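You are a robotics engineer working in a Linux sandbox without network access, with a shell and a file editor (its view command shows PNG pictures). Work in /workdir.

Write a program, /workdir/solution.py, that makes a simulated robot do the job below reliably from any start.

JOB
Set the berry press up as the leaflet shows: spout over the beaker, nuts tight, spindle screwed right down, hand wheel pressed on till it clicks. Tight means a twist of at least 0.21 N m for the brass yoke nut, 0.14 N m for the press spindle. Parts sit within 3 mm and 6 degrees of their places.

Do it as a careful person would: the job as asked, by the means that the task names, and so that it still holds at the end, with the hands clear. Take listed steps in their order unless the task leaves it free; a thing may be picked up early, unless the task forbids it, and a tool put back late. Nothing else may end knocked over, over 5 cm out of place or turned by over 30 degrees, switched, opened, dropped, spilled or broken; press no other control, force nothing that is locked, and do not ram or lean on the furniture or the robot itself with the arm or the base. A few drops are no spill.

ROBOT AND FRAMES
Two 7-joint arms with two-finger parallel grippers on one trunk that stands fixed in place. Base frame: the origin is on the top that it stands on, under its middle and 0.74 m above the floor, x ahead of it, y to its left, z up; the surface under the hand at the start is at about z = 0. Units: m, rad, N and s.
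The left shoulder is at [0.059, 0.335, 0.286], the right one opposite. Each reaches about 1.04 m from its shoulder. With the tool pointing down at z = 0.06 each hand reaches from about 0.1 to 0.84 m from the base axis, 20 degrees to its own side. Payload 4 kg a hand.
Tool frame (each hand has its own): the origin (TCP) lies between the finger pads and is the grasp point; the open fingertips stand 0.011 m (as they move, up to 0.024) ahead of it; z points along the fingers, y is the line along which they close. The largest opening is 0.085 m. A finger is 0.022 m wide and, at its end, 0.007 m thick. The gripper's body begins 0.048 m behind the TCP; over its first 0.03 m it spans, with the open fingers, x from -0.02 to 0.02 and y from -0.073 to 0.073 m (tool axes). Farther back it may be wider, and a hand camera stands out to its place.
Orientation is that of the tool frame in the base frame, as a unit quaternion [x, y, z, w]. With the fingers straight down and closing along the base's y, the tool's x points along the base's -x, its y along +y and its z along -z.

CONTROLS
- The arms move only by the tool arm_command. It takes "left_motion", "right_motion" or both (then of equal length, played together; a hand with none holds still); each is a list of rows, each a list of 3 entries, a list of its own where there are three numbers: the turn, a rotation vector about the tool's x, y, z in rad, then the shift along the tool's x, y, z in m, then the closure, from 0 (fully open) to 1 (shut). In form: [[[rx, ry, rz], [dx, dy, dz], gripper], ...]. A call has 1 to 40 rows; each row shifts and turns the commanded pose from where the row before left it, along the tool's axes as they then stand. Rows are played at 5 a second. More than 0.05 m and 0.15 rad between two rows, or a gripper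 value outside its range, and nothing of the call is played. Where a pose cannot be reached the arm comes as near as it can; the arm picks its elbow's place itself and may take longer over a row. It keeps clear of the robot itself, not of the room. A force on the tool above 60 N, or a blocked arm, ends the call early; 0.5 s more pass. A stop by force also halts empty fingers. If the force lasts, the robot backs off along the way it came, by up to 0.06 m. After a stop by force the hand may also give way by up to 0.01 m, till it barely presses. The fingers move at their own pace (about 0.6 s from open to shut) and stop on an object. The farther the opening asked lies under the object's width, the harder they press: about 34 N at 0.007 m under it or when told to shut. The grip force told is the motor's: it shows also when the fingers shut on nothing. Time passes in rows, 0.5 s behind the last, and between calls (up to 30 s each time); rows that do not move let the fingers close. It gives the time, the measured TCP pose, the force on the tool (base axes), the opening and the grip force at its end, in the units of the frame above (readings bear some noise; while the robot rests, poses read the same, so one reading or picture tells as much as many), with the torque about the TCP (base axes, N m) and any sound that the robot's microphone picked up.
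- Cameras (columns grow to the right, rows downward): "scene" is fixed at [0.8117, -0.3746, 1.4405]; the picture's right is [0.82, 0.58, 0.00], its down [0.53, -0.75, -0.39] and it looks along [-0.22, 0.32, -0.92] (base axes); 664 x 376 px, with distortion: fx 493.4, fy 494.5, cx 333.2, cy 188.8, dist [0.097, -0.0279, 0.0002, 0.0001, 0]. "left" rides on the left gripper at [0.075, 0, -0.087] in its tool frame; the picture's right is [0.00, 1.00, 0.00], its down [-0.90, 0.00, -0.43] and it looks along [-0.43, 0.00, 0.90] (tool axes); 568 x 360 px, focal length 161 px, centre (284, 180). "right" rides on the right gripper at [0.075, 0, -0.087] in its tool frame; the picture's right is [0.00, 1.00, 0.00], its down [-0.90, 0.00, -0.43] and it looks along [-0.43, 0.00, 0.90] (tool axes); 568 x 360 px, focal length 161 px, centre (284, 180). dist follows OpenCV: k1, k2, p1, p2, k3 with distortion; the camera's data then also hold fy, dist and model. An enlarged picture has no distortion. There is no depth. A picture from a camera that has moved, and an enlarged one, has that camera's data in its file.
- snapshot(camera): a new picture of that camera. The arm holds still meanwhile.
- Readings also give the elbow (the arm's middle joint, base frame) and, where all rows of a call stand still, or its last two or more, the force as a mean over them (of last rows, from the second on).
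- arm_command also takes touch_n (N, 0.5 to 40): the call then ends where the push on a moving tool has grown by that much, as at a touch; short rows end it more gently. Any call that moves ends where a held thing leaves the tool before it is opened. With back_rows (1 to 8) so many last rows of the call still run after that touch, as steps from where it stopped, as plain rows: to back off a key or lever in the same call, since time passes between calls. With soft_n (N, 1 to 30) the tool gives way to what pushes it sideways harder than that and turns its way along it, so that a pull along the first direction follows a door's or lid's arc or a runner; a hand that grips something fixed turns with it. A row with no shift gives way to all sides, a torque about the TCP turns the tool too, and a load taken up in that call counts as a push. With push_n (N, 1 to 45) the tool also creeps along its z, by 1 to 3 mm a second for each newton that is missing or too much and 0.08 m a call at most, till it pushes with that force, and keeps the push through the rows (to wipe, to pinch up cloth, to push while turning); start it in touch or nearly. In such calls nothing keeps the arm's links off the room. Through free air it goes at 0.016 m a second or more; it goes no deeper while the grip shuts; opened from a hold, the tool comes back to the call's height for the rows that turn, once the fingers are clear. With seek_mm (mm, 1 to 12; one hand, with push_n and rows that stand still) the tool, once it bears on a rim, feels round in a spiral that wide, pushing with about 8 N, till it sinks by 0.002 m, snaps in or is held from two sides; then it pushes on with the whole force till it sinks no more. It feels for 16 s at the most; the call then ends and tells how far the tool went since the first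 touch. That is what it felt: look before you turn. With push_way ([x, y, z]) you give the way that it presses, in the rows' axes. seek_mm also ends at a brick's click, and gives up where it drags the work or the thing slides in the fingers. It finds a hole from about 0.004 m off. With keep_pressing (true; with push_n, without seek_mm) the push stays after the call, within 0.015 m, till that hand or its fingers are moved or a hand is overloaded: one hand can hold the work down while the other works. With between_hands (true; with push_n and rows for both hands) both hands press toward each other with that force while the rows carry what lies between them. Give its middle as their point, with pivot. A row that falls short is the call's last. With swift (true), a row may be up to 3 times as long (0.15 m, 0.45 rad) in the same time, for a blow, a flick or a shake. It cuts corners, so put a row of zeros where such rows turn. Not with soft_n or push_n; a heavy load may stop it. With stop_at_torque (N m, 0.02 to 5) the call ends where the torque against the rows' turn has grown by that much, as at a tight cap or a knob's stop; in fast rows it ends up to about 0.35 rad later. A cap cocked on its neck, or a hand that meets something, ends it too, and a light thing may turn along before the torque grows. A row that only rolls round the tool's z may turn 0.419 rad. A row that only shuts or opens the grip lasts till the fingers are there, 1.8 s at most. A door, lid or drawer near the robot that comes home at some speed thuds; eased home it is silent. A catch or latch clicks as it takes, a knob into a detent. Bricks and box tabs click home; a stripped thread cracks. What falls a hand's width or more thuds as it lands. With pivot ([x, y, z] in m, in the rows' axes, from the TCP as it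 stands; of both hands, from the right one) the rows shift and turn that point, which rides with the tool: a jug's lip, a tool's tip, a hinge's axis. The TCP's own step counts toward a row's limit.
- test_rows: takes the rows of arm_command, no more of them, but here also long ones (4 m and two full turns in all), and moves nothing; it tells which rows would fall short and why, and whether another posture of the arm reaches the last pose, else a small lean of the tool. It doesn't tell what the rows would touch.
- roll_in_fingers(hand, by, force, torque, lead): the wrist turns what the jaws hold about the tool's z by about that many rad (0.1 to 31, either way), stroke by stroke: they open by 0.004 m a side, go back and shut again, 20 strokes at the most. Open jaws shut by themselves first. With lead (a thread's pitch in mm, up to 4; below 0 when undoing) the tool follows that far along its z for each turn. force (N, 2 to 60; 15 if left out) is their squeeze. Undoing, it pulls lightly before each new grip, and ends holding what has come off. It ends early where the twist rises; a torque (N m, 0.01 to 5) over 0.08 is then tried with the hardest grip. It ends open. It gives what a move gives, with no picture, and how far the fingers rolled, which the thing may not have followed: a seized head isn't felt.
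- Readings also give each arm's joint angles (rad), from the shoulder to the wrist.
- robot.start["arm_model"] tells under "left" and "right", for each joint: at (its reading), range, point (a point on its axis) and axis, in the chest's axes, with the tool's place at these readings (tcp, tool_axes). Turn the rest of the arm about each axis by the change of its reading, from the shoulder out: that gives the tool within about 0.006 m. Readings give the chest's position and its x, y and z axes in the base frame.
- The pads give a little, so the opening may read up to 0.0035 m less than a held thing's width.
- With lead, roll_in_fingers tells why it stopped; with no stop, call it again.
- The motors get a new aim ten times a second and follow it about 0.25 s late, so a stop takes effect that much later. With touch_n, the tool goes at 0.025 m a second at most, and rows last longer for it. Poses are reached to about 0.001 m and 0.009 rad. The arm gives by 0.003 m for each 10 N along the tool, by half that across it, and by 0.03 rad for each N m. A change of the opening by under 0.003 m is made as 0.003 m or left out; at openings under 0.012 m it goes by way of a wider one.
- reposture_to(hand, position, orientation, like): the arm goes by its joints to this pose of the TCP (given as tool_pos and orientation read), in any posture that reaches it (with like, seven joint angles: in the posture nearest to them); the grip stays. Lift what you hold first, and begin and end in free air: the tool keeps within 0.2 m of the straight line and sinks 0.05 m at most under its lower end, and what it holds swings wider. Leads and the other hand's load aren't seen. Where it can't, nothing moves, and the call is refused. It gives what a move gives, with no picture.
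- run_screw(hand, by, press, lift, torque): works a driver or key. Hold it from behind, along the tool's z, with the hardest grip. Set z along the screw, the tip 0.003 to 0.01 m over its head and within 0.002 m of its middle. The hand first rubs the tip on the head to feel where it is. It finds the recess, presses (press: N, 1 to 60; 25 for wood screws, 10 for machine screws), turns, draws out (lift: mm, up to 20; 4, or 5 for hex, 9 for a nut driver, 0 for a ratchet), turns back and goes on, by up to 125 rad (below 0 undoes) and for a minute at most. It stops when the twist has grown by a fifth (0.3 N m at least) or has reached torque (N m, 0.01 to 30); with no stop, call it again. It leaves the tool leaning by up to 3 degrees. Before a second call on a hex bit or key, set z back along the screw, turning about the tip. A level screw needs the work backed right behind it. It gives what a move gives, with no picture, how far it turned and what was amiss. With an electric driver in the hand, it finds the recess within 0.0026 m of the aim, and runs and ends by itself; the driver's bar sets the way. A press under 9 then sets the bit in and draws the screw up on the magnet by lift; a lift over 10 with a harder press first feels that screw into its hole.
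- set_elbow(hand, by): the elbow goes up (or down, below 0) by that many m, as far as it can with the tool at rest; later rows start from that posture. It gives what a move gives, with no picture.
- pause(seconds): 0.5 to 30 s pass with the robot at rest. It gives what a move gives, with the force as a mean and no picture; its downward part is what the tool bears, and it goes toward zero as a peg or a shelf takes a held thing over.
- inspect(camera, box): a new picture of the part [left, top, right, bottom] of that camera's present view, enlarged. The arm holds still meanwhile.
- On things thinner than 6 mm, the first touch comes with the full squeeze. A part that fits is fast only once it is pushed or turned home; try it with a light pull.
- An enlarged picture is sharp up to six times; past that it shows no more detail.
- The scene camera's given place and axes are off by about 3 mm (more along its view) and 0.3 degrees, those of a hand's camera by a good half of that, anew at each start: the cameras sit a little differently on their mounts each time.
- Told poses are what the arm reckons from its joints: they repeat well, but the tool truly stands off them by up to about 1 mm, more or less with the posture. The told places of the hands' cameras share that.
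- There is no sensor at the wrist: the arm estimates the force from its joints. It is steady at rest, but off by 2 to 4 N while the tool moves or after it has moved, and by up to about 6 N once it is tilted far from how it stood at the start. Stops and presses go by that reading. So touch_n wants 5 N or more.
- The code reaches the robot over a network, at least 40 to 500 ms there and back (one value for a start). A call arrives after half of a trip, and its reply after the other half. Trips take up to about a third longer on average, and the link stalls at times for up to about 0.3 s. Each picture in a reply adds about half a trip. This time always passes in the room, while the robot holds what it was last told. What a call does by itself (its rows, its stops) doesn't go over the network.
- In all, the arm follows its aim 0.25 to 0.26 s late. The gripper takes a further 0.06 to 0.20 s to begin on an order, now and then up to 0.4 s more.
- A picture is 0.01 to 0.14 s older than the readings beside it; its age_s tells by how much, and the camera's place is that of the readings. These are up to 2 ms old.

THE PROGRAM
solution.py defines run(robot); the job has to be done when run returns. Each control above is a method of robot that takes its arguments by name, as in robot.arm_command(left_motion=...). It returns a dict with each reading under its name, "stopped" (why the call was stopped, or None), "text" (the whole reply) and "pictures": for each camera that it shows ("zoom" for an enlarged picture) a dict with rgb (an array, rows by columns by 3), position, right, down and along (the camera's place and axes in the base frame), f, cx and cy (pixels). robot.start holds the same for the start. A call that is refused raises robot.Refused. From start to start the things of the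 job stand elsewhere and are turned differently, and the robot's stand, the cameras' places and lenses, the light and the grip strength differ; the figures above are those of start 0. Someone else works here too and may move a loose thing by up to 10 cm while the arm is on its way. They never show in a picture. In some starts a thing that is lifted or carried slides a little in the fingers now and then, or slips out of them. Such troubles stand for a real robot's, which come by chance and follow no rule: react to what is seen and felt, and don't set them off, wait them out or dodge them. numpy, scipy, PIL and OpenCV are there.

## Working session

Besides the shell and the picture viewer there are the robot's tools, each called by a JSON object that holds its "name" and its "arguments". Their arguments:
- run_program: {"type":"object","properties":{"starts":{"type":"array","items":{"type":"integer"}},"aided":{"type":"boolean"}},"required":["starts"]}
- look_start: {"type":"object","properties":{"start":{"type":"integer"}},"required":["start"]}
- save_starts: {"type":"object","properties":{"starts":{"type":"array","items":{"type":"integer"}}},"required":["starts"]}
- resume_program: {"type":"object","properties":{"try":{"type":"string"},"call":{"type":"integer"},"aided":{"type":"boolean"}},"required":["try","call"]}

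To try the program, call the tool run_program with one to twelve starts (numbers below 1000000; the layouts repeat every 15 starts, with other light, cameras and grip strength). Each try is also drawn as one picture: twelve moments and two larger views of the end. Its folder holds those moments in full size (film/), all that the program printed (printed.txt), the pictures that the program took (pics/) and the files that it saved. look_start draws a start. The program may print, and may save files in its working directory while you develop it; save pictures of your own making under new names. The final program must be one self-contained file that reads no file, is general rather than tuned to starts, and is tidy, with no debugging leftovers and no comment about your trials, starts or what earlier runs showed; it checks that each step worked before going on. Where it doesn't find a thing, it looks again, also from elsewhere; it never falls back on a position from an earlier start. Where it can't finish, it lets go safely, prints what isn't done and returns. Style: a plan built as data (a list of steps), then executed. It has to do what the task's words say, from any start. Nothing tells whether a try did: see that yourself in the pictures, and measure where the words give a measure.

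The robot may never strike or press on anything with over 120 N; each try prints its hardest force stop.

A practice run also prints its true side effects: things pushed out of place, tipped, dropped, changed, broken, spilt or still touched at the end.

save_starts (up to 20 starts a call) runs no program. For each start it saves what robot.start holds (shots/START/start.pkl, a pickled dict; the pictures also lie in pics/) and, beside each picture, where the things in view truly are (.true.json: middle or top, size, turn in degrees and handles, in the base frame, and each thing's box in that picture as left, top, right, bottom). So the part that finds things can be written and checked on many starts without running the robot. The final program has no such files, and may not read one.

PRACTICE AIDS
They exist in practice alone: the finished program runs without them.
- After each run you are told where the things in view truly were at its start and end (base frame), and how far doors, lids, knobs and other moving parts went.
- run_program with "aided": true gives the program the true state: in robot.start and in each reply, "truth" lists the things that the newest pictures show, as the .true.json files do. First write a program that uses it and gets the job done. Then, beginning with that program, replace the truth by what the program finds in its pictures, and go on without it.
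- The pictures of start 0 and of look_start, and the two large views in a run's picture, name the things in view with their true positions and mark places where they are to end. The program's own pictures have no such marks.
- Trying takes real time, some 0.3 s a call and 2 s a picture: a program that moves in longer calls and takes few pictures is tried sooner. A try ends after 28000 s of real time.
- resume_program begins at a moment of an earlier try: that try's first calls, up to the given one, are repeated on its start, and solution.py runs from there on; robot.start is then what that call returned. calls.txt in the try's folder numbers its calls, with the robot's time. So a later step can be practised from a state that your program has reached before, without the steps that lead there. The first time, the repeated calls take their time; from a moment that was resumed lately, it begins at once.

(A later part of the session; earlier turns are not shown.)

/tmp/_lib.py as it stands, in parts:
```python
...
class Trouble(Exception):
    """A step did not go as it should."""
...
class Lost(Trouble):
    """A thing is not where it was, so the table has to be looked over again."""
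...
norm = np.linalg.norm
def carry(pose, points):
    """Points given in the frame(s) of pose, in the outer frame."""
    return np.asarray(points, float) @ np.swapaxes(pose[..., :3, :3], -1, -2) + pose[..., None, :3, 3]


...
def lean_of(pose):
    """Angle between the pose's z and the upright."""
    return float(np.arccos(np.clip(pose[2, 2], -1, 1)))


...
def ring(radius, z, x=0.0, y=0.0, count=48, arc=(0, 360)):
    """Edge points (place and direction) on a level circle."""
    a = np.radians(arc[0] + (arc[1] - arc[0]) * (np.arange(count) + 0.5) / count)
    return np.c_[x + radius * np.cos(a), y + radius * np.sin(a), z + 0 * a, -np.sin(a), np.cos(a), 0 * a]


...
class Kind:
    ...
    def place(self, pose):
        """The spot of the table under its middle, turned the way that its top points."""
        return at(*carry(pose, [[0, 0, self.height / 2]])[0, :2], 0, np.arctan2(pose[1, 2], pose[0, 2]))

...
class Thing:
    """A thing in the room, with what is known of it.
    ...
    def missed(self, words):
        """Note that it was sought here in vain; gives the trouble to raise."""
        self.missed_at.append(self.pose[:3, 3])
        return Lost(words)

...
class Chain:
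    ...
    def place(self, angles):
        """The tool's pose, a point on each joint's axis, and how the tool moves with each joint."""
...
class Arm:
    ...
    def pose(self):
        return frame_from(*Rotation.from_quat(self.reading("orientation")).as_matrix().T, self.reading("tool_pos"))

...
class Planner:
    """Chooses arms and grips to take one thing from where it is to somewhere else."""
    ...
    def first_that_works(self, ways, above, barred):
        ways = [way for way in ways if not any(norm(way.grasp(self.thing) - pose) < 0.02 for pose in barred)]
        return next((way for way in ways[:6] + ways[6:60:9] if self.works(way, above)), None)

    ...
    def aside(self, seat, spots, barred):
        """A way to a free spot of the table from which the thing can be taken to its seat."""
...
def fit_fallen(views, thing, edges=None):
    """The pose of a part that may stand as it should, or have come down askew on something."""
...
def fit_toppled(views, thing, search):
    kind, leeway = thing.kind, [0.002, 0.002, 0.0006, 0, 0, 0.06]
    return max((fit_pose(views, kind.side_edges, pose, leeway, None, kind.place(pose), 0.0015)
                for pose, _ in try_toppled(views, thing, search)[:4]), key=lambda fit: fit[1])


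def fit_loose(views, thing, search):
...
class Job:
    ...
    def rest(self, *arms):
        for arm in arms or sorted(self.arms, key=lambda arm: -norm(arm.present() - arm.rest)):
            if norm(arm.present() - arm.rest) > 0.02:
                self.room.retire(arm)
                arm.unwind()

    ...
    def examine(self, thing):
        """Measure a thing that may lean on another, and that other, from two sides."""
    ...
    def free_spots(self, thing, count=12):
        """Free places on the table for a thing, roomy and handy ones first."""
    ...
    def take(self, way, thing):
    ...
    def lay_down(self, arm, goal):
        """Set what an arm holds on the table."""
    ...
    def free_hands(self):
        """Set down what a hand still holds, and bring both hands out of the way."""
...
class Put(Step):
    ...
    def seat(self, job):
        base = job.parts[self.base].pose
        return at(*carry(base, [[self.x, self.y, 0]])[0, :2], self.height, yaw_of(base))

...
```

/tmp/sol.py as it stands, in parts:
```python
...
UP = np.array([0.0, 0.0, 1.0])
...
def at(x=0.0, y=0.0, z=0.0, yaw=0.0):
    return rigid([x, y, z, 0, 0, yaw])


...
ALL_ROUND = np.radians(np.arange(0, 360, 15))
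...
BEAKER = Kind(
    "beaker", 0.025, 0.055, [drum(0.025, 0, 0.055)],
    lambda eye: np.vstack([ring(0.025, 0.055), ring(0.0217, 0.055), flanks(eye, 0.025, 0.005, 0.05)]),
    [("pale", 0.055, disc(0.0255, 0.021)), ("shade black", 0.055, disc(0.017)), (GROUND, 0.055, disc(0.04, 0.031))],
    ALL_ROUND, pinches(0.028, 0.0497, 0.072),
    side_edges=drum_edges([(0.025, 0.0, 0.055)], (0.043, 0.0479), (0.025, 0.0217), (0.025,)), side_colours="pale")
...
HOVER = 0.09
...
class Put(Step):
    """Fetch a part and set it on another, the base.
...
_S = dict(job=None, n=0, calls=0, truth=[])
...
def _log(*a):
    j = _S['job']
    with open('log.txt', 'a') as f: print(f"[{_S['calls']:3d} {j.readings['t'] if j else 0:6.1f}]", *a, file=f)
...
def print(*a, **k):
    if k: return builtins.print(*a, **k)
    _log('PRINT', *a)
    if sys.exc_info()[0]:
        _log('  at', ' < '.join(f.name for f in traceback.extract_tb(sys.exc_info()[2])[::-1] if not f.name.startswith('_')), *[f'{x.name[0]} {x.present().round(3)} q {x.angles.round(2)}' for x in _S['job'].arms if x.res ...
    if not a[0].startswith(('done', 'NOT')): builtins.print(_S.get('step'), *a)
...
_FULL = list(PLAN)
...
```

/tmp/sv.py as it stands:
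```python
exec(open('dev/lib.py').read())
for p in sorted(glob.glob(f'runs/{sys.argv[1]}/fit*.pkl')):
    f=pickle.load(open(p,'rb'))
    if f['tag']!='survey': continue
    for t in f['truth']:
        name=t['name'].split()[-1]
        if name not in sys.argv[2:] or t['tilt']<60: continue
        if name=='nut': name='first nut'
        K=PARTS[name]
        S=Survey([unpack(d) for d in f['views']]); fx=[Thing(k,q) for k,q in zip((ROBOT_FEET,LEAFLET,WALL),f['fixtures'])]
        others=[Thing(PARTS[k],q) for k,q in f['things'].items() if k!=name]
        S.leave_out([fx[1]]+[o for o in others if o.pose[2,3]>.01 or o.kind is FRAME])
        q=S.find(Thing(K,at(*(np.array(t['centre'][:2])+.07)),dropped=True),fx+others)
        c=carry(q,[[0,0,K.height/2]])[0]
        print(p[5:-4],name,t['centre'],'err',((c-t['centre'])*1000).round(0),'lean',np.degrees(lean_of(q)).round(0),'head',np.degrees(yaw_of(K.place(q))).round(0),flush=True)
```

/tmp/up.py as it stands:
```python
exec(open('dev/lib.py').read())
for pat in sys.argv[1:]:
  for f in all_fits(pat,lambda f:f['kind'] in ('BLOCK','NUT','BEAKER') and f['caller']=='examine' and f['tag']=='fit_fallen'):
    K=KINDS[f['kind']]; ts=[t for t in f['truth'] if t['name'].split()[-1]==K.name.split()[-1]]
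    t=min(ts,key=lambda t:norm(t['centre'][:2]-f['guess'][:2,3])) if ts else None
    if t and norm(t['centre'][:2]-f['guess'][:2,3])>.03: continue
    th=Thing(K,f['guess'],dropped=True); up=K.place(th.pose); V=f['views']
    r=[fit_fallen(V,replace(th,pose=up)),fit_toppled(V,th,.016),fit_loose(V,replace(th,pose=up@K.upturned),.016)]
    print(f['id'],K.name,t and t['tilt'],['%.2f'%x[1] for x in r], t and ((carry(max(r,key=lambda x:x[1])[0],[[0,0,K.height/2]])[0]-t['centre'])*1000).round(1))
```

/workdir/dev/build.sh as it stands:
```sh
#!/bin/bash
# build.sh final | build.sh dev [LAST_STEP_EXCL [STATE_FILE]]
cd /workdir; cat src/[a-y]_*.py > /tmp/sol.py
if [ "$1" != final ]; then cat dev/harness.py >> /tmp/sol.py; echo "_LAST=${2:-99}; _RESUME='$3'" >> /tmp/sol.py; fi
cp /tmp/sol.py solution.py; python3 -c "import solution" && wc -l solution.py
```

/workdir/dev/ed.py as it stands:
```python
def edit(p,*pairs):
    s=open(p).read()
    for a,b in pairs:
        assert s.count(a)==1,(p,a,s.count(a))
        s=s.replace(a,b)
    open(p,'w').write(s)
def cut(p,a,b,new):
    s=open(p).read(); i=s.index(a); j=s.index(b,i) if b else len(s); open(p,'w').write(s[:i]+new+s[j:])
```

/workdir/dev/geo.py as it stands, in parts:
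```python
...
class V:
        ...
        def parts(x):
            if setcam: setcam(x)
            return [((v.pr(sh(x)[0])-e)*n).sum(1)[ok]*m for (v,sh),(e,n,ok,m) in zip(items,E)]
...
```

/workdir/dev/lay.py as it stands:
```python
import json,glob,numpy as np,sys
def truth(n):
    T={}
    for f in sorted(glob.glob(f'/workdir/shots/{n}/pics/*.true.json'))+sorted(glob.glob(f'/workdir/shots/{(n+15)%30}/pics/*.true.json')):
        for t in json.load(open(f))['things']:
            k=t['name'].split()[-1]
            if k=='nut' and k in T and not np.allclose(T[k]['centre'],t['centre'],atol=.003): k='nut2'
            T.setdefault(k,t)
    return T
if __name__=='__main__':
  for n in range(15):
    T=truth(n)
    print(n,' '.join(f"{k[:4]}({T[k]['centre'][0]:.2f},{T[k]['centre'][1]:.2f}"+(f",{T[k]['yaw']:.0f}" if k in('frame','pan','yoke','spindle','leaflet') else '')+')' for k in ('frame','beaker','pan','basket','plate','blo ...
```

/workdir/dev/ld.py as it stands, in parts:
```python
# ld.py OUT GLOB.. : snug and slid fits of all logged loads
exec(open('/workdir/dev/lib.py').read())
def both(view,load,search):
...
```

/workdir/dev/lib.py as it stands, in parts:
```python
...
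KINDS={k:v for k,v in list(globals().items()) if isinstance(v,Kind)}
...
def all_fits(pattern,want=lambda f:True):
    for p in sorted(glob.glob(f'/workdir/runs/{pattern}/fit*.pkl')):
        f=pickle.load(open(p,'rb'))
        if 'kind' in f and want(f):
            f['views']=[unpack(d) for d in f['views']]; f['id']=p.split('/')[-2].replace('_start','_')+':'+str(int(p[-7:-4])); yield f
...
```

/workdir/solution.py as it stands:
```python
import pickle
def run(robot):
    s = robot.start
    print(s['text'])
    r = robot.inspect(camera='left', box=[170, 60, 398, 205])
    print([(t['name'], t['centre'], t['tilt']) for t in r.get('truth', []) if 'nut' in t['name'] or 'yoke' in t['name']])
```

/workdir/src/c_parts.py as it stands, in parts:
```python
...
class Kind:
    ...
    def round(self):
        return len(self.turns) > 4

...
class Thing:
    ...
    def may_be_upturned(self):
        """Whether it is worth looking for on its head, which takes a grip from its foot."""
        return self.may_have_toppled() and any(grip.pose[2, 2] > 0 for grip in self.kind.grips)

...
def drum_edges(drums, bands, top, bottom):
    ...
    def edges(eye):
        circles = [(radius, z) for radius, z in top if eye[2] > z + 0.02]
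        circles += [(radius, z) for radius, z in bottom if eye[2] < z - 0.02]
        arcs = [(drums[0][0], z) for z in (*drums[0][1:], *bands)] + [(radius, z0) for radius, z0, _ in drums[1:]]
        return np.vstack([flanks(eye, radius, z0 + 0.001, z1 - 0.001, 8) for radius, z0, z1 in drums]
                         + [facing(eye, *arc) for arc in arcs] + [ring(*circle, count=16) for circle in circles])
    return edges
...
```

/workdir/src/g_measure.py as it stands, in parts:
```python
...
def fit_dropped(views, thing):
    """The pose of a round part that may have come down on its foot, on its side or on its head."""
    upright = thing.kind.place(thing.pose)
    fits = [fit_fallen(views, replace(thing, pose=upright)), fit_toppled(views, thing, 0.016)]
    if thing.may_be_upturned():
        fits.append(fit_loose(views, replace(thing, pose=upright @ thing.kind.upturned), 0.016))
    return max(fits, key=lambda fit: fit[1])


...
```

```bash
cd /workdir; cat > /tmp/ur.py <<'E'
exec(open('dev/lib.py').read())
import collections
R=collections.defaultdict(list)
for pat in sys.argv[1:]:
  seen=set()
  for f in all_fits(pat,lambda f:f['kind'] in ('BLOCK','NUT','BEAKER','BASKET') and f['caller'] in ('locate','examine','take')):
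    K=KINDS[f['kind']]; ts=[t for t in f['truth'] if t['name'].split()[-1]==K.name.split()[-1]]
    t=min(ts,key=lambda t:norm(t['centre'][:2]-f['guess'][:2,3])) if ts else None
    if not t or norm(t['centre'][:2]-f['guess'][:2,3])>.012 or t['tilt']>5: continue
    key=(f['id'].split(':')[0],K.name)
    if key in seen: continue
    seen.add(key)
    th=Thing(K,f['guess'],dropped=True); up=K.place(th.pose); V=f['views']
    r=[fit_fallen(V,replace(th,pose=up)),fit_toppled(V,th,.016),fit_loose(V,replace(th,pose=up@K.upturned),.016)]
    R[K.name].append([x[1] for x in r])
    if r[0][1]<max(r[1][1],r[2][1])+.1: print(f['id'],K.name,len(V),['%.2f'%x[1] for x in r])
for k,v in R.items(): v=np.array(v); print(k,len(v),v.mean(0),v.min(0),v.max(0))
E
time python3 /tmp/ur.py '03[6-9]*' '04[0-2]*' 2>&1 | tail -40
```

```text
038_119:19 basket 1 ['0.55', '0.18', '0.47']
038_123:4 beaker 1 ['1.00', '0.23', '1.00']
039_32:33 basket 1 ['0.54', '0.19', '0.47']
039_33:4 beaker 1 ['0.99', '0.19', '1.00']
039_36:38 basket 1 ['0.61', '0.20', '0.53']
039_39:16 basket 1 ['0.59', '0.30', '0.53']
041_46:41 basket 1 ['0.64', '0.28', '0.54']
beaker 30 [0.9787 0.2727 0.6958] [0.931  0.1875 0.425 ] [1.   0.35 1.  ]
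basket 31 [0.6457 0.2239 0.473 ] [0.5431 0.1705 0.3333] [0.7155 0.3068 0.5417]
pressure block 23 [0.9043 0.3113 0.4726] [0.7625 0.23   0.33  ] [1.     0.4808 0.57  ]
nut 20 [0.8321 0.3294 0.3677] [0.7571 0.24   0.2759] [0.9286 0.4483 0.431 ]
real	0m51.661s
user	0m49.791s
sys	0m2.903s
```

```bash
cd /workdir; cat > /tmp/e.py <<'E'
exec(open('dev/ed.py').read())
edit('src/c_parts.py',
('[ring(*circle, count=16) for circle in circles]','[ring(*circle, count=28) for circle in circles]'))
E
python3 /tmp/e.py; python3 /tmp/up.py '04*' 2>&1 | tail -60;  python3 /tmp/ur.py '03[6-9]*' '04[0-2]*' 2>&1 | tail -12
```

```text
040_45:10 beaker 90 ['0.10', '0.64', '0.22'] [ 0.   0.  -0.7]
040_46:10 beaker 90 ['0.13', '0.68', '0.18'] [ 0.  -0.  -1.4]
040_48:10 beaker 90 ['0.15', '0.60', '0.19'] [ 0.  -0.6 -0.5]
040_49:10 beaker 91 ['0.19', '0.72', '0.25'] [ 0.2  0.3 -1.2]
040_50:10 beaker 90 ['0.13', '0.52', '0.17'] [-0.7  0.2 -0.6]
040_50:16 beaker 90 ['0.21', '0.60', '0.23'] [-0.6  0.1 -0.2]
041_45:9 pressure block 78 ['0.14', '0.29', '0.19'] [ 1.2  5.5 -6.4]
041_46:10 pressure block 90 ['0.19', '0.74', '0.20'] [ 0.6  0.2 -0.7]
041_46:22 nut 90 ['0.36', '0.57', '0.31'] [-1.  -0.4  0.1]
041_46:32 nut 90 ['0.33', '0.54', '0.30'] [-0.4  0.1 -0.7]
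041_46:38 nut 90 ['0.31', '0.60', '0.31'] [-0.2  0.2 -0.5]
041_47:22 nut 90 ['0.34', '0.68', '0.36'] [ 0.5 -0.3 -0.7]
041_48:10 pressure block 90 ['0.27', '0.85', '0.26'] [0.5 0.1 0.6]
041_48:26 nut 90 ['0.34', '0.60', '0.35'] [-0.4  0.3 -0.3]
041_49:9 pressure block 180 ['0.41', '0.20', '0.59'] [-0.2 -0.1 -0.7]
041_49:15 pressure block 180 ['0.45', '0.24', '0.57'] [-0.6 -0.1 -0.3]
041_49:21 pressure block 180 ['0.52', '0.25', '0.69'] [-0.1  0.1 -0.6]
041_50:9 pressure block 180 ['0.49', '0.22', '0.61'] [-0.5 -0.4 -0.6]
041_50:15 pressure block 180 ['0.47', '0.31', '0.65'] [-0.2 -0.2 -0.6]
038_123:4 beaker 1 ['1.00', '0.23', '1.00']
039_32:33 basket 1 ['0.54', '0.19', '0.46']
039_33:4 beaker 1 ['0.99', '0.19', '1.00']
041_46:41 basket 1 ['0.64', '0.28', '0.54']
beaker 30 [0.9787 0.2678 0.7185] [0.931  0.1875 0.3804] [1.     0.3696 1.    ]
basket 31 [0.6457 0.2254 0.4455] [0.5431 0.1705 0.3264] [0.7155 0.3068 0.5396]
pressure block 23 [0.9043 0.3146 0.426 ] [0.7625 0.1923 0.3214] [1.     0.4808 0.5221]
nut 20 [0.8321 0.2971 0.328 ] [0.7571 0.2303 0.2368] [0.9286 0.3629 0.375 ]
```

```bash
cd /workdir; cat > /tmp/e.py <<'E'
exec(open('dev/ed.py').read())
edit('src/c_parts.py',
('[ring(*circle, count=28) for circle in circles]','[ring(*circle, count=18) for circle in circles]'))
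edit('src/g_measure.py',
('''    upright = thing.kind.place(thing.pose)
    fits = [fit_fallen(views, replace(thing, pose=upright)), fit_toppled(views, thing, 0.016)]
    if thing.may_be_upturned():
        fits.append(fit_loose(views, replace(thing, pose=upright @ thing.kind.upturned), 0.016))
    return max(fits, key=lambda fit: fit[1])
''','''    ends = [replace(thing, pose=thing.kind.place(thing.pose) @ end) for end in (np.eye(4), thing.kind.upturned)]
    on_foot, on_head = (np.mean([fit_loose([view], end, 0.016)[1] for view in views]) for end in ends)
    upturned = thing.may_be_upturned() and on_head > on_foot + 0.15
    standing = fit_loose(views, ends[1], 0.016) if upturned else fit_fallen(views, ends[0])
    return max(standing, fit_toppled(views, thing, 0.016), key=lambda fit: fit[1])
'''))
E
python3 /tmp/e.py; cat > /tmp/up2.py <<'E'
exec(open('dev/lib.py').read())
for pat in sys.argv[1:]:
  for f in all_fits(pat,lambda f:f['kind'] in ('BLOCK','NUT','BEAKER','BASKET') and f['caller']=='examine' and f['tag']=='fit_fallen'):
    K=KINDS[f['kind']]; ts=[t for t in f['truth'] if t['name'].split()[-1]==K.name.split()[-1]]
    t=min(ts,key=lambda t:norm(t['centre'][:2]-f['guess'][:2,3])) if ts else None
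    if t and norm(t['centre'][:2]-f['guess'][:2,3])>.03: continue
    th=Thing(K,f['guess'],dropped=True); V=f['views']
    ends = [replace(th, pose=K.place(th.pose) @ end) for end in (np.eye(4), K.upturned)]
    a=[np.mean([fit_loose([view], end, 0.016)[1] for view in V]) for end in ends]
    p,s=fit_dropped(V,th)
    print(f['id'],K.name,t and t['tilt'],np.round(a,2),'->',int(np.degrees(lean_of(p))),'%.2f'%s, t and ((carry(p,[[0,0,K.height/2]])[0]-t['centre'])*1000).round(1))
E
python3 /tmp/up2.py '0[234]*' | tail -50
```

```text
039_34:73 nut 90 [0.29 0.32] -> 89 0.62 [-0.2  0.3  0.7]
039_34:77 nut 90 [0.33 0.34] -> 89 0.58 [ 0.5 -0.7 -0.7]
039_34:81 nut 90 [0.31 0.32] -> 89 0.62 [-0.2 -0.2  0.1]
040_45:10 beaker 90 [0.19 0.26] -> 89 0.64 [ 0.   0.1 -0.7]
040_45:30 basket 90 [0.28 0.29] -> 89 0.60 [-0.4 -0.1 -1. ]
040_45:36 basket 90 [0.25 0.25] -> 89 0.64 [ 0.1  0.2 -0.4]
040_45:42 basket 90 [0.26 0.21] -> 89 0.68 [-0.2  0.1 -0.8]
040_46:10 beaker 90 [0.22 0.2 ] -> 89 0.69 [-0.  -0.  -1.5]
040_46:30 basket 90 [0.2  0.26] -> 89 0.71 [ 0.7  0.2 -0.3]
040_46:37 basket 90 [0.18 0.23] -> 89 0.59 [ 0.3  0.1 -0.3]
040_46:42 basket 90 [0.25 0.24] -> 89 0.53 [ 0.8 -0.  -0.7]
040_48:10 beaker 90 [0.25 0.33] -> 89 0.65 [ 0.  -0.7 -0.5]
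040_48:43 basket 90 [0.12 0.19] -> 89 0.66 [-0.4 -0.3 -0.5]
040_49:10 beaker 91 [0.18 0.41] -> 89 0.72 [ 0.2  0.3 -1.2]
040_49:30 basket 90 [0.23 0.33] -> 89 0.57 [ 0.6  0.2 -0.1]
040_49:35 basket 90 [0.19 0.25] -> 89 0.66 [ 0.6 -0.2 -0.2]
040_49:40 basket 90 [0.24 0.24] -> 89 0.67 [0.9 0.1 0.3]
040_50:10 beaker 90 [0.25 0.31] -> 89 0.58 [-0.8  0.2 -0.6]
040_50:16 beaker 90 [0.26 0.43] -> 89 0.64 [-0.6  0.1 -0.1]
040_50:36 basket 90 [0.28 0.28] -> 89 0.62 [0.7 0.8 0.3]
040_50:41 basket 90 [0.23 0.27] -> 89 0.55 [-0.1  0.3 -0.9]
040_50:46 basket 90 [0.24 0.29] -> 89 0.56 [ 0.1  0.6 -0.4]
041_45:9 pressure block 78 [0.22 0.26] -> 89 0.29 [ 1.2  5.5 -6.4]
041_45:47 basket 90 [0.21 0.23] -> 89 0.61 [ 0.2 -0.2  0.3]
041_45:53 basket 90 [0.23 0.24] -> 89 0.61 [ 0.1 -0.3 -0.1]
041_46:10 pressure block 90 [0.3  0.28] -> 89 0.74 [ 0.6  0.2 -0.8]
041_46:22 nut 90 [0.39 0.37] -> 89 0.58 [-1.1 -0.4  0.1]
041_46:32 nut 90 [0.36 0.38] -> 89 0.54 [ 0.1  5.1 -0.7]
041_46:38 nut 90 [0.37 0.31] -> 89 0.58 [-0.2  0.2 -0.4]
041_46:47 basket 90 [0.22 0.23] -> 89 0.62 [-0.4  0.7 -0.5]
041_47:22 nut 90 [0.39 0.39] -> 89 0.70 [ 0.6 -0.3 -0.7]
041_47:34 basket 90 [0.19 0.21] -> 89 0.51 [ 0.3 -0.4 -0.1]
041_47:40 basket 90 [0.23 0.25] -> 89 0.53 [-0.1 -0.3 -0.3]
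041_48:10 pressure block 90 [0.32 0.32] -> 89 0.84 [0.6 0.1 0.6]
041_48:26 nut 90 [0.34 0.34] -> 89 0.59 [-0.4  0.3 -0.3]
041_48:38 basket 90 [0.21 0.24] -> 89 0.69 [-0.6 -0.  -0.3]
041_49:9 pressure block 180 [0.5  0.83] -> 180 0.57 [-0.2 -0.1 -0.7]
041_49:15 pressure block 180 [0.54 0.83] -> 180 0.56 [-0.5 -0.1 -0.3]
041_49:21 pressure block 180 [0.54 0.82] -> 180 0.70 [-0.1  0.1 -0.6]
041_50:9 pressure block 180 [0.57 0.83] -> 180 0.58 [-0.5 -0.5 -0.6]
041_50:15 pressure block 180 [0.46 0.8 ] -> 180 0.63 [-0.1 -0.2 -0.7]
041_50:33 basket 90 [0.18 0.27] -> 89 0.56 [-0.7  0.6 -0.4]
```

```bash
cd /workdir; (python3 /tmp/sv.py '041_start49' block > /tmp/a.txt 2>&1; python3 /tmp/sv.py '041_start50' block >> /tmp/a.txt 2>&1) & (timeout 500 python3 dev/mc.py 0 1 > /tmp/b.txt 2>&1); wait; cat /tmp/a.txt; tail -20 /tmp/b.txt; cat dev/x_topple2.py
```

```text
041_start49/fit008 block [0.52, -0.494, 0.015] err [0. 1. 0.] lean 180.0 head 0.0
041_start49/fit014 block [0.52, -0.494, 0.015] err [-1.  1.  0.] lean 180.0 head 0.0
041_start49/fit020 block [0.52, -0.494, 0.015] err [-1.  3.  0.] lean 180.0 head 0.0
041_start49/fit032 block [0.44, -0.54, 0.015] err [3. 5. 0.] lean 180.0 head 0.0
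041_start49/fit044 block [0.44, -0.54, 0.015] err [0. 5. 0.] lean 180.0 head 0.0
041_start49/fit050 block [0.44, -0.54, 0.015] err [ 0. -1.  0.] lean 180.0 head 0.0
041_start49/fit056 block [0.44, -0.54, 0.015] err [3. 5. 0.] lean 180.0 head 0.0
041_start49/fit063 block [0.44, -0.54, 0.015] err [0. 5. 0.] lean 180.0 head 0.0
041_start50/fit008 block [0.46, -0.211, 0.015] err [ 1. -1.  0.] lean 180.0 head 0.0
041_start50/fit014 block [0.46, -0.211, 0.015] err [-1.  1.  0.] lean 180.0 head 0.0
041_start50/fit023 block [0.529, -0.299, 0.015] err [1. 2. 0.] lean 180.0 head 0.0
041_start50/fit032 block [0.529, -0.299, 0.015] err [-2. -1.  0.] lean 180.0 head 0.0
0 0 22s near12:0.003/0.046@travel near12:0.009/0.050@withdraw
1 1 10s


# ---- practice only: lay round parts on their sides, find them again and stand them up on the table
import os
_rng = np.random.default_rng(int.from_bytes(os.urandom(4), 'little'))
def _truth(job, K):
    T = job.arms[0].robot.snapshot(camera='scene').get('truth') or []
    return [(t['centre'], t['tilt']) for t in T if t['name'].split()[-1] == K.name.split()[-1]]
def _do2(step, job):
    thing = job.parts[step.part]; K = thing.kind
    job.rest()
    if _S['step'] not in _S.setdefault('tried', set()):
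        _S['tried'].add(_S['step'])
        planner = Planner(job.room, thing); way = None
        for spot in job.free_spots(thing):
            for yaw in _rng.permutation(ALL_ROUND[::2]):
                ways = planner.ways(thing.pose, at(*spot, yaw=yaw) @ K.toppled, False)
                way = ways and planner.first_that_works(ways[:3], HOVER, [])
                if way: break
            if way: break
        if not way: return _log('TOPPLE no way', K.name)
        job.take(way, thing); job.lay_down(way.arm, way.goal); job.rest()
        _log('TOPPLE', K.name, 'heading', np.degrees(yaw_of(K.place(way.goal))).round(0), K.place(way.goal)[:2, 3], _truth(job, K))
        thing.pose, thing.dropped = at(*(spot[:2] + _rng.uniform(-.07, .07, 2))), True
        raise Lost('practice: toppled')
    if not thing.examined and (lean_of(thing.pose) > 1 or thing.doubts(thing.pose)):
        job.examine(thing)
    way = Planner(job.room, thing).aside(step.seat(job), job.free_spots(thing), job.barred)
    if not way:
        job.barred.clear(); raise thing.missed('no hand can bring it')
    job.take(way, thing); job.lay_down(way.arm, way.goal); job.rest()
    _log('RIGHTED', K.name, _truth(job, K))
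Put.do = _do2
_FULL[:] = [_FULL[i] for i in (4, 6, 2)]
ATTEMPTS = 5
def carry_out(step, job, _c=carry_out):
    try: _c(step, job)
    except Trouble as t:
        _log('GAVE UP', step.words); job.free_hands()
```

```bash
cd /workdir; cat src/f_room.py | sed -n 150,244p; cat dev/harness.py
```

```text
@dataclass(eq=False)
class Way:
    """One way to move a part: the arm, the grip, the part's turn about its axis, and where it is to stand."""
    cost: float
    arm: Arm
    grip: Grip
    turn: np.ndarray
    goal: np.ndarray

    def grasp(self, thing):
        return thing.pose @ self.turn @ self.grip.pose


class Planner:
    """Chooses arms and grips to take one thing from where it is to somewhere else."""

    def __init__(self, room, thing):
        self.room, self.thing, self.kind = room, thing, thing.kind
        self.turns = rigid(lattice(rz=self.kind.turns))
        self.obstacles = {arm: room.obstacles(arm, thing) for arm in room.arms}

    def costs(self, arm, pose, grips, fitting=False):
        """Costs by grip and by turn, to take the thing from a pose or to put it there."""
        poses = pose @ self.turns @ np.array([grip.pose for grip in grips])[:, None]
        openings = np.array([grip.width + 0.01 if fitting else grip.gap for grip in grips])
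        costs = np.empty(poses.shape[:2])
        for opening in set(openings):
            costs[openings == opening] = self.room.costs(arm, poses[openings == opening], opening, self.obstacles[arm],
                                                         (0, 0.015, 0.03, 0.05), (0.02, 0.04))
        return costs + np.array([grip.cost for grip in grips])[:, None] / 2

    def ways(self, start, goal, fitting):
        grips = [grip for grip in self.kind.grips if grip.seats or not fitting]
        ways = []
        for arm in self.room.arms:
            takes, puts = self.costs(arm, start, grips), self.costs(arm, goal, grips, fitting)
            for grip, take, put in zip(grips, takes, puts):
                ways += [Way(take[i] + put[j], arm, grip, self.turns[i], goal @ self.turns[j])
                         for i in take.argsort()[:3] for j in put.argsort()[:3] if take[i] + put[j] < np.inf]
        return sorted(ways, key=lambda way: way.cost)

    def works(self, way, above):
        """Whether routes exist for the whole of a way."""
        arm, grip, room = way.arm, way.grip, self.room
        grasp = arm.stance(way.grasp(self.thing))
        goal = arm.stance(way.goal @ grip.pose)
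        hover = arm.within_reach(arm.stance(tool_pose(grasp) @ at(z=-HOVER), grasp[5]))
        lift, over = (arm.within_reach(s + [0, 0, up, 0, 0, 0]) for s, up in ((grasp, HOVER), (goal, above)))
        loaded = room.outline(grip.width, self.thing, inverse(grip.pose))
        angles, obstacles = arm.angles, self.obstacles[arm]
        for start, end, balls, then in ((arm.present(), hover, hand_balls(FULL_OPENING), [grasp, lift]),
                                        (lift, over, loaded, [goal])):
            routes = itertools.islice(room.routes(arm, angles, start, end, balls, obstacles), 1)
            ends = room.trace(arm, [after for *_, after in routes], [end, *then], WRIST, obstacles, NARROW)
            if not ends:
                return False
            angles = ends[1]
        return True

    def first_that_works(self, ways, above, barred):
        ways = [way for way in ways if not any(norm(way.grasp(self.thing) - pose) < 0.02 for pose in barred)]
        return next((way for way in ways[:6] + ways[6:60:9] if self.works(way, above)), None)

    def direct(self, seat, above, barred):
        return self.first_that_works(self.ways(self.thing.pose, seat, True), above, barred)

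    def attitudes(self):
        """The poses, over the origin, in which the thing may be set down for a new grip."""
        yaws = rigid(lattice(rz=ALL_ROUND[::3]))
        if self.kind is SPINDLE:
            return yaws @ LYING_CENTRED
        if lean_of(self.thing.pose) > 1:
            return [np.eye(4), *yaws @ self.kind.toppled]
        return yaws[:1] if self.kind.round else yaws

    def aside(self, seat, spots, barred):
        """A way to a free spot of the table from which the thing can be taken to its seat."""
        grips = [grip for grip in self.kind.grips if grip.seats]
        puts = {arm: self.costs(arm, seat, grips, True).min(1) for arm in self.room.arms}
        for some in np.array_split(spots, max(len(spots) // 3, 1)):
            ways = []
            for spot, attitude in itertools.product(some, self.attitudes()):
                goal = at(*spot) @ attitude
                onward = min((self.costs(arm, goal, grips).min(1) + put).min() for arm, put in puts.items())
                if onward < np.inf:
                    best = self.ways(self.thing.pose, goal, False)[:2]
                    ways += [replace(way, cost=way.cost + onward) for way in best]
            way = self.first_that_works(sorted(ways, key=lambda way: way.cost), HOVER, barred)
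            if way:
                return way
        return None




# ================= development harness (not part of the final program) =================
import pickle, time, traceback, sys
np.set_printoptions(precision=4, suppress=True, linewidth=200)
_S = dict(job=None, n=0, calls=0, truth=[])
_KINDS = {k: v for k, v in list(globals().items()) if isinstance(v, Kind)}
def _kname(kind): return next(k for k, v in _KINDS.items() if v is kind)
def _log(*a):
    j = _S['job']
    with open('log.txt', 'a') as f: print(f"[{_S['calls']:3d} {j.readings['t'] if j else 0:6.1f}]", *a, file=f)
import builtins
def print(*a, **k):
    if k: return builtins.print(*a, **k)
    _log('PRINT', *a)
    if sys.exc_info()[0]:
        _log('  at', ' < '.join(f.name for f in traceback.extract_tb(sys.exc_info()[2])[::-1] if not f.name.startswith('_')), *[f'{x.name[0]} {x.present().round(3)} q {x.angles.round(2)}' for x in _S['job'].arms if x.rest is None or norm(x.present() - x.rest) > .02])
    if not a[0].startswith(('done', 'NOT')): builtins.print(_S.get('step'), *a)
class _Proxy:
    def __init__(s, robot, start): s._r = robot; s.start = start; s.Refused = robot.Refused
    def __getattr__(s, name):
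        def call(**k):
            _S['calls'] += 1
            r = getattr(s._r, name)(**k)
            if r.get('truth'): _S['truth'] = r['truth']
            extra = [l for l in r['text'].split('\n') if not l.startswith(('left_', 'right_', 'chest', 't:')) and 'joints allow a turn' not in l]
            if name == 'test_rows':
                if 'every row is in reach' not in r: _log('TEST', r['text'][:300].replace('\n', ' | '))
            elif name not in ('inspect', 'snapshot') and ([l for l in extra if not l.startswith(('stops so far', 'hardest press'))] or r['stopped']):
                extra = [l.replace('the force on the tool changed by as much as was asked', 'TOUCH').split('; the commanded pose')[0] for l in extra]
                h = k.get('hand') or ('left' if 'left_motion' in k else 'right')
                _log('  said', name, h[0], ' | '.join(extra)[:260], 'F', r[h + '_wrist_force'], 'z', r[h + '_tool_pos'][2], *(['elb', r[h + '_elbow'], 'q7', r[h + '_joint angles'][6], r[h + '_tool_pos'][:2], r[h + '_opening'], r[h + '_moment']] if name == 'roll_in_fingers' else []))
            return r
        return call
def _pack(v): return dict(png=cv2.imencode('.png', v.rgb)[1], focal=v.focal, centre=v.centre, bend=v.bend, camera=v.camera, tool=v.tool, opening=v.opening, screens=[], more=dict(depths=v.depths))
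def _save(tag, views, **k):
    _S['n'] += 1
    pickle.dump(dict(tag=tag, views=[_pack(v) for v in views], truth=_S['truth'], **k), open(f"fit{_S['n']:03d}.pkl", 'wb'))
    return _S['n']
def _err(kind, pose):
    c = carry(pose, [[0, {FRAME: -0.035, PAN: -0.0135}.get(kind, 0), kind.height / 2]])[0]
    ts = [t for t in _S['truth'] if t['name'].split()[-1] == kind.name.split()[-1]]
    if not ts: return ''
    t = min(ts, key=lambda t: norm(t['centre'] - c))
    a = '' if kind.round else ' yaw %.1f' % np.degrees(wrap((yaw_of(pose) - np.radians(t['yaw'])) * len(kind.turns)) / len(kind.turns))
    return f"err {np.round((c - t['centre']) * 1000, 1)}{a} tilt {np.degrees(lean_of(pose)):.1f}/{t['tilt']}"
def _caller():
    n = sys._getframe(2).f_code.co_name
    return {'fit_loose': 'locate', 'fit_seated': 'check_seat'}.get(n, n)
def _wrap_fit(name):
    f = globals()[name]
    def g(views, thing, *a, **k):
        _S['depth'] = _S.get('depth', 0) + 1
        pose, s = f(views, thing, *a, **k); _S['depth'] -= 1
        if not _S['depth'] and _caller() != 'bear_out':
            n = _save(name, views, kind=_kname(thing.kind), guess=thing.pose, pose=pose, support=s, step=_S.get('step'), caller=_caller())
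            _log(f"  fit{n} {_caller()} {thing.kind.name} s={s:.2f} moved {np.round((pose[:3,3]-thing.pose[:3,3])*1000,1)} {np.degrees(norm(turn_of(inverse(pose)@thing.pose))):.1f}deg", _err(thing.kind, pose))
        return pose, s
    globals()[name] = g
for _n in ('fit_standing', 'fit_pan', 'fit_lying', 'fit_fallen', 'fit_toppled'): _wrap_fit(_n)
_look = Arm.look
def _look2(s, *a, **k): _S['view'] = _look(s, *a, **k); return _S['view']
Arm.look = _look2
_fl = fit_load
def fit_load(*a):
    r = _fl(*a); _S['sup'] = r[1]; return r
_ml = measure_load
def measure_load(arm, *a, **k):
    before, held = arm.load.pose, arm.held; ok = _ml(arm, *a, **k)
    n = _save('load', [_S['view']], kind=_kname(arm.load.kind), guess=before, pose=arm.load.pose, ok=ok, step=_S.get('step'), caller='load', nominal=inverse(arm.grip.pose))
    p = at(z=fingertip(arm.opening) - .008); d = inverse(p) @ arm.held @ arm.grip.pose @ p
    _log(f"  fit{n} load {arm.load.kind.name} ok={ok} {_S['sup']:.2f} open {arm.opening:.4f} off {np.round(d[:3,3]*1000,1)} {np.degrees(turn_of(d)).round(1)}", _err(arm.load.kind, arm.load.pose))
    return ok
_fp = Job.find_parts
def _fp2(s, survey):
    _fp(s, survey); n = _save('survey', survey.views, things={k: t.pose for k, t in s.parts.items()}, fixtures=[t.pose for t in s.fixtures])
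    _log('survey', n, 'wall', s.fixtures[2].pose[:2, 3], np.degrees(yaw_of(s.fixtures[2].pose)).round(1))
    for k, t in s.parts.items(): _log('    ', k, t.pose[:2, 3], _err(t.kind, t.pose))
Job.find_parts = _fp2
_take = Job.take
def _take2(s, way, thing):
    _log(f"take {thing.kind.name} {way.arm.name} cost {way.cost:.2f} grasp {way.arm.stance(way.grasp(thing))} goal {way.arm.stance(way.goal @ way.grip.pose)}")
    _take(s, way, thing); _log(f"  held {way.arm.opening:.4f} F {way.arm.reading('wrist_force')}")
Job.take = _take2
_lg = Job.let_go
def _lg2(arm):
    if arm.load: _log(f"  let go at z {arm.load.pose[2,3]:.4f} F {arm.reading('wrist_force')}")
    _lg(arm)
Job.let_go = staticmethod(_lg2)
_sink = Arm.sink
def _sink2(s, *a, **k):
    hit = _sink(s, *a, **k); _log(f"  sank hit={hit} z {(s.load.pose if s.load else s.pose)[2,3]:.4f}"); return hit
Arm.sink = _sink2
_rp = Arm.reposture
def _rp2(s, angles):
    e, t, p = s.reading('elbow'), s.readings['t'], s.pose; _rp(s, angles)
    if s.readings['t'] > t: _log(f"  tuck {s.name} {e} -> {s.reading('elbow')} off {abs(s.angles - angles).max():.2f} tool {1000 * norm(s.pose - p):.1f} in {s.readings['t'] - t:.1f}s", *([s.chain.place(s.chain.rolled(s.angles, 1.5))[1][3]] if sys._getframe(1).f_code.co_name == 'stand_over' else []))
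Arm.reposture = _rp2
_co = carry_out
def carry_out(step, job):
    i = PLAN.index(step) if False else [s is step for s in _FULL].index(True); _S['step'] = i
    pickle.dump(dict(parts={k: (t.pose, t.fitted, t.examined) for k, t in job.parts.items()}, fixtures=[(_kname(t.kind), t.pose) for t in job.fixtures], ground=job.free_ground,
                     arms=[(a.lens, a.rest, a.closure) for a in job.arms], start={k: job.start[k] for k in ('arm_model', 'chest position', 'chest axes')}, calls=_S['calls'], step=i), open(f'state{i}.pkl', 'wb'))
    _log(f'STEP {i} {step.words} (real {time.time() - _S["t0"]:.0f})')
    _co(step, job)
_FULL = list(PLAN)
_init = Job.__init__
def _init2(s, robot): _init(s, robot); _S['job'] = s
Job.__init__ = _init2
_run = run
def run(robot):
    _S.update(t0=time.time(), n=0, calls=0); start = dict(robot.start); first = 0
    if _RESUME:
        st = pickle.load(open(_RESUME, 'rb')); start.update(st['start']); first = st['step']; _S['calls'] = st['calls']
        def ready(s):
            s.fixtures = [Thing(_KINDS[k], p) for k, p in st['fixtures']]
            s.leaflet, s.wall = s.fixtures[1:]
            for k, v in st['parts'].items(): s.parts[k].pose, s.parts[k].fitted, s.parts[k].examined = v
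            s.room.things = s.fixtures + list(s.parts.values()); s.free_ground = st['ground']
            for a, v in zip(s.arms, st['arms']): a.lens, a.rest, a.closure = v
        Job.get_ready = ready
    PLAN[:] = _FULL[first:_LAST]
    _run(_Proxy(robot, start)); _log(f'END (real {time.time() - _S["t0"]:.0f})')
    T = robot.snapshot(camera='scene').get('truth') or []; F = [t for t in T if t['name'].endswith('frame')]
    if F:
        P = at(*F[0]['centre'][:2], 0, np.radians(F[0]['yaw'])) @ at(y=.035); out = []
        want = dict(beaker=(0, -.088, .0425), pan=(0, -.0135, .0935), basket=(0, 0, .1265), plate=(0, 0, .153), block=(0, 0, .166), yoke=(0, 0, .211), nut=(.078, 0, .2245), spindle=(0, 0, .231), wheel=(0, 0, .2755))
        for t in T:
            k = t['name'].split()[-1]
            if k in want:
                c = carry(inverse(P), [t['centre']])[0]; c[0] = abs(c[0]) if k == 'nut' else c[0]; e = (c - want[k]) * 1000
                out.append(f"{k[:3]} {norm(e[:2]):.1f}/{e[2]:.0f}" + (f"/{np.degrees(wrap(np.radians(t['yaw'] - F[0]['yaw']))):.0f}d" if k == 'pan' else '') + (f" t{t['tilt']}" if t['tilt'] else ''))
        _log('FINAL', ' '.join(out))
```

```bash
cd /workdir; cat > dev/x_upturn.py <<'E'


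# ---- practice only: stand round parts on their heads, find them again and stand them up on the table
import os
_rng = np.random.default_rng(int.from_bytes(os.urandom(4), 'little'))
def _truth(job, K):
    T = job.arms[0].robot.snapshot(camera='scene').get('truth') or []
    return [(t['centre'], t['tilt']) for t in T if t['name'].split()[-1] == K.name.split()[-1]]
def _move(job, thing, attitudes):
    planner = Planner(job.room, thing); way = None
    for spot in job.free_spots(thing):
        for att in attitudes:
            ways = planner.ways(thing.pose, at(*spot) @ att, False)
            way = ways and planner.first_that_works(ways[:3], HOVER, [])
            if way: break
        if way: break
    if not way: return None
    job.take(way, thing); job.lay_down(way.arm, way.goal); job.rest()
    return spot
_real_do = Put.do
def _do2(step, job):
    thing = job.parts[step.part]; K = thing.kind
    job.rest()
    if _S['step'] not in _S.setdefault('tried', set()):
        _S['tried'].add(_S['step'])
        if _move(job, thing, [at(yaw=y) @ K.toppled for y in _rng.permutation(ALL_ROUND[::2])]) is None: return _log('TOPPLE no way', K.name)
        job.examine(thing)
        spot = _move(job, thing, [K.upturned])
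        _log('UPTURNED', K.name, spot, _truth(job, K))
        if spot is None: spot = thing.pose[:3, 3]
        thing.pose, thing.dropped = at(*(spot[:2] + _rng.uniform(-.07, .07, 2))), True
        raise Lost('practice: upturned')
    if K is BEAKER: return _real_do(step, job)
    for _ in range(3):
        job.rest()
        if not thing.examined: job.examine(thing)
        if lean_of(thing.pose) < 1: return _log('RIGHTED', K.name, _truth(job, K))
        way = Planner(job.room, thing).aside(step.seat(job), job.free_spots(thing), job.barred)
        if not way:
            job.barred.clear(); raise thing.missed('no hand can bring it')
        job.take(way, thing); job.lay_down(way.arm, way.goal)
        _log('MOVED', K.name, _truth(job, K))
    raise Trouble('not yet')
Put.do = _do2
_FULL[:] = [_FULL[i] for i in (4, 6, 0)]
ATTEMPTS = 5
def carry_out(step, job, _c=carry_out):
    try: _c(step, job)
    except Trouble as t:
        _log('GAVE UP', step.words); job.free_hands()
E
dev/build.sh dev && cat dev/x_upturn.py >> solution.py && python3 -c "import solution"
```

```text
2356 solution.py
```

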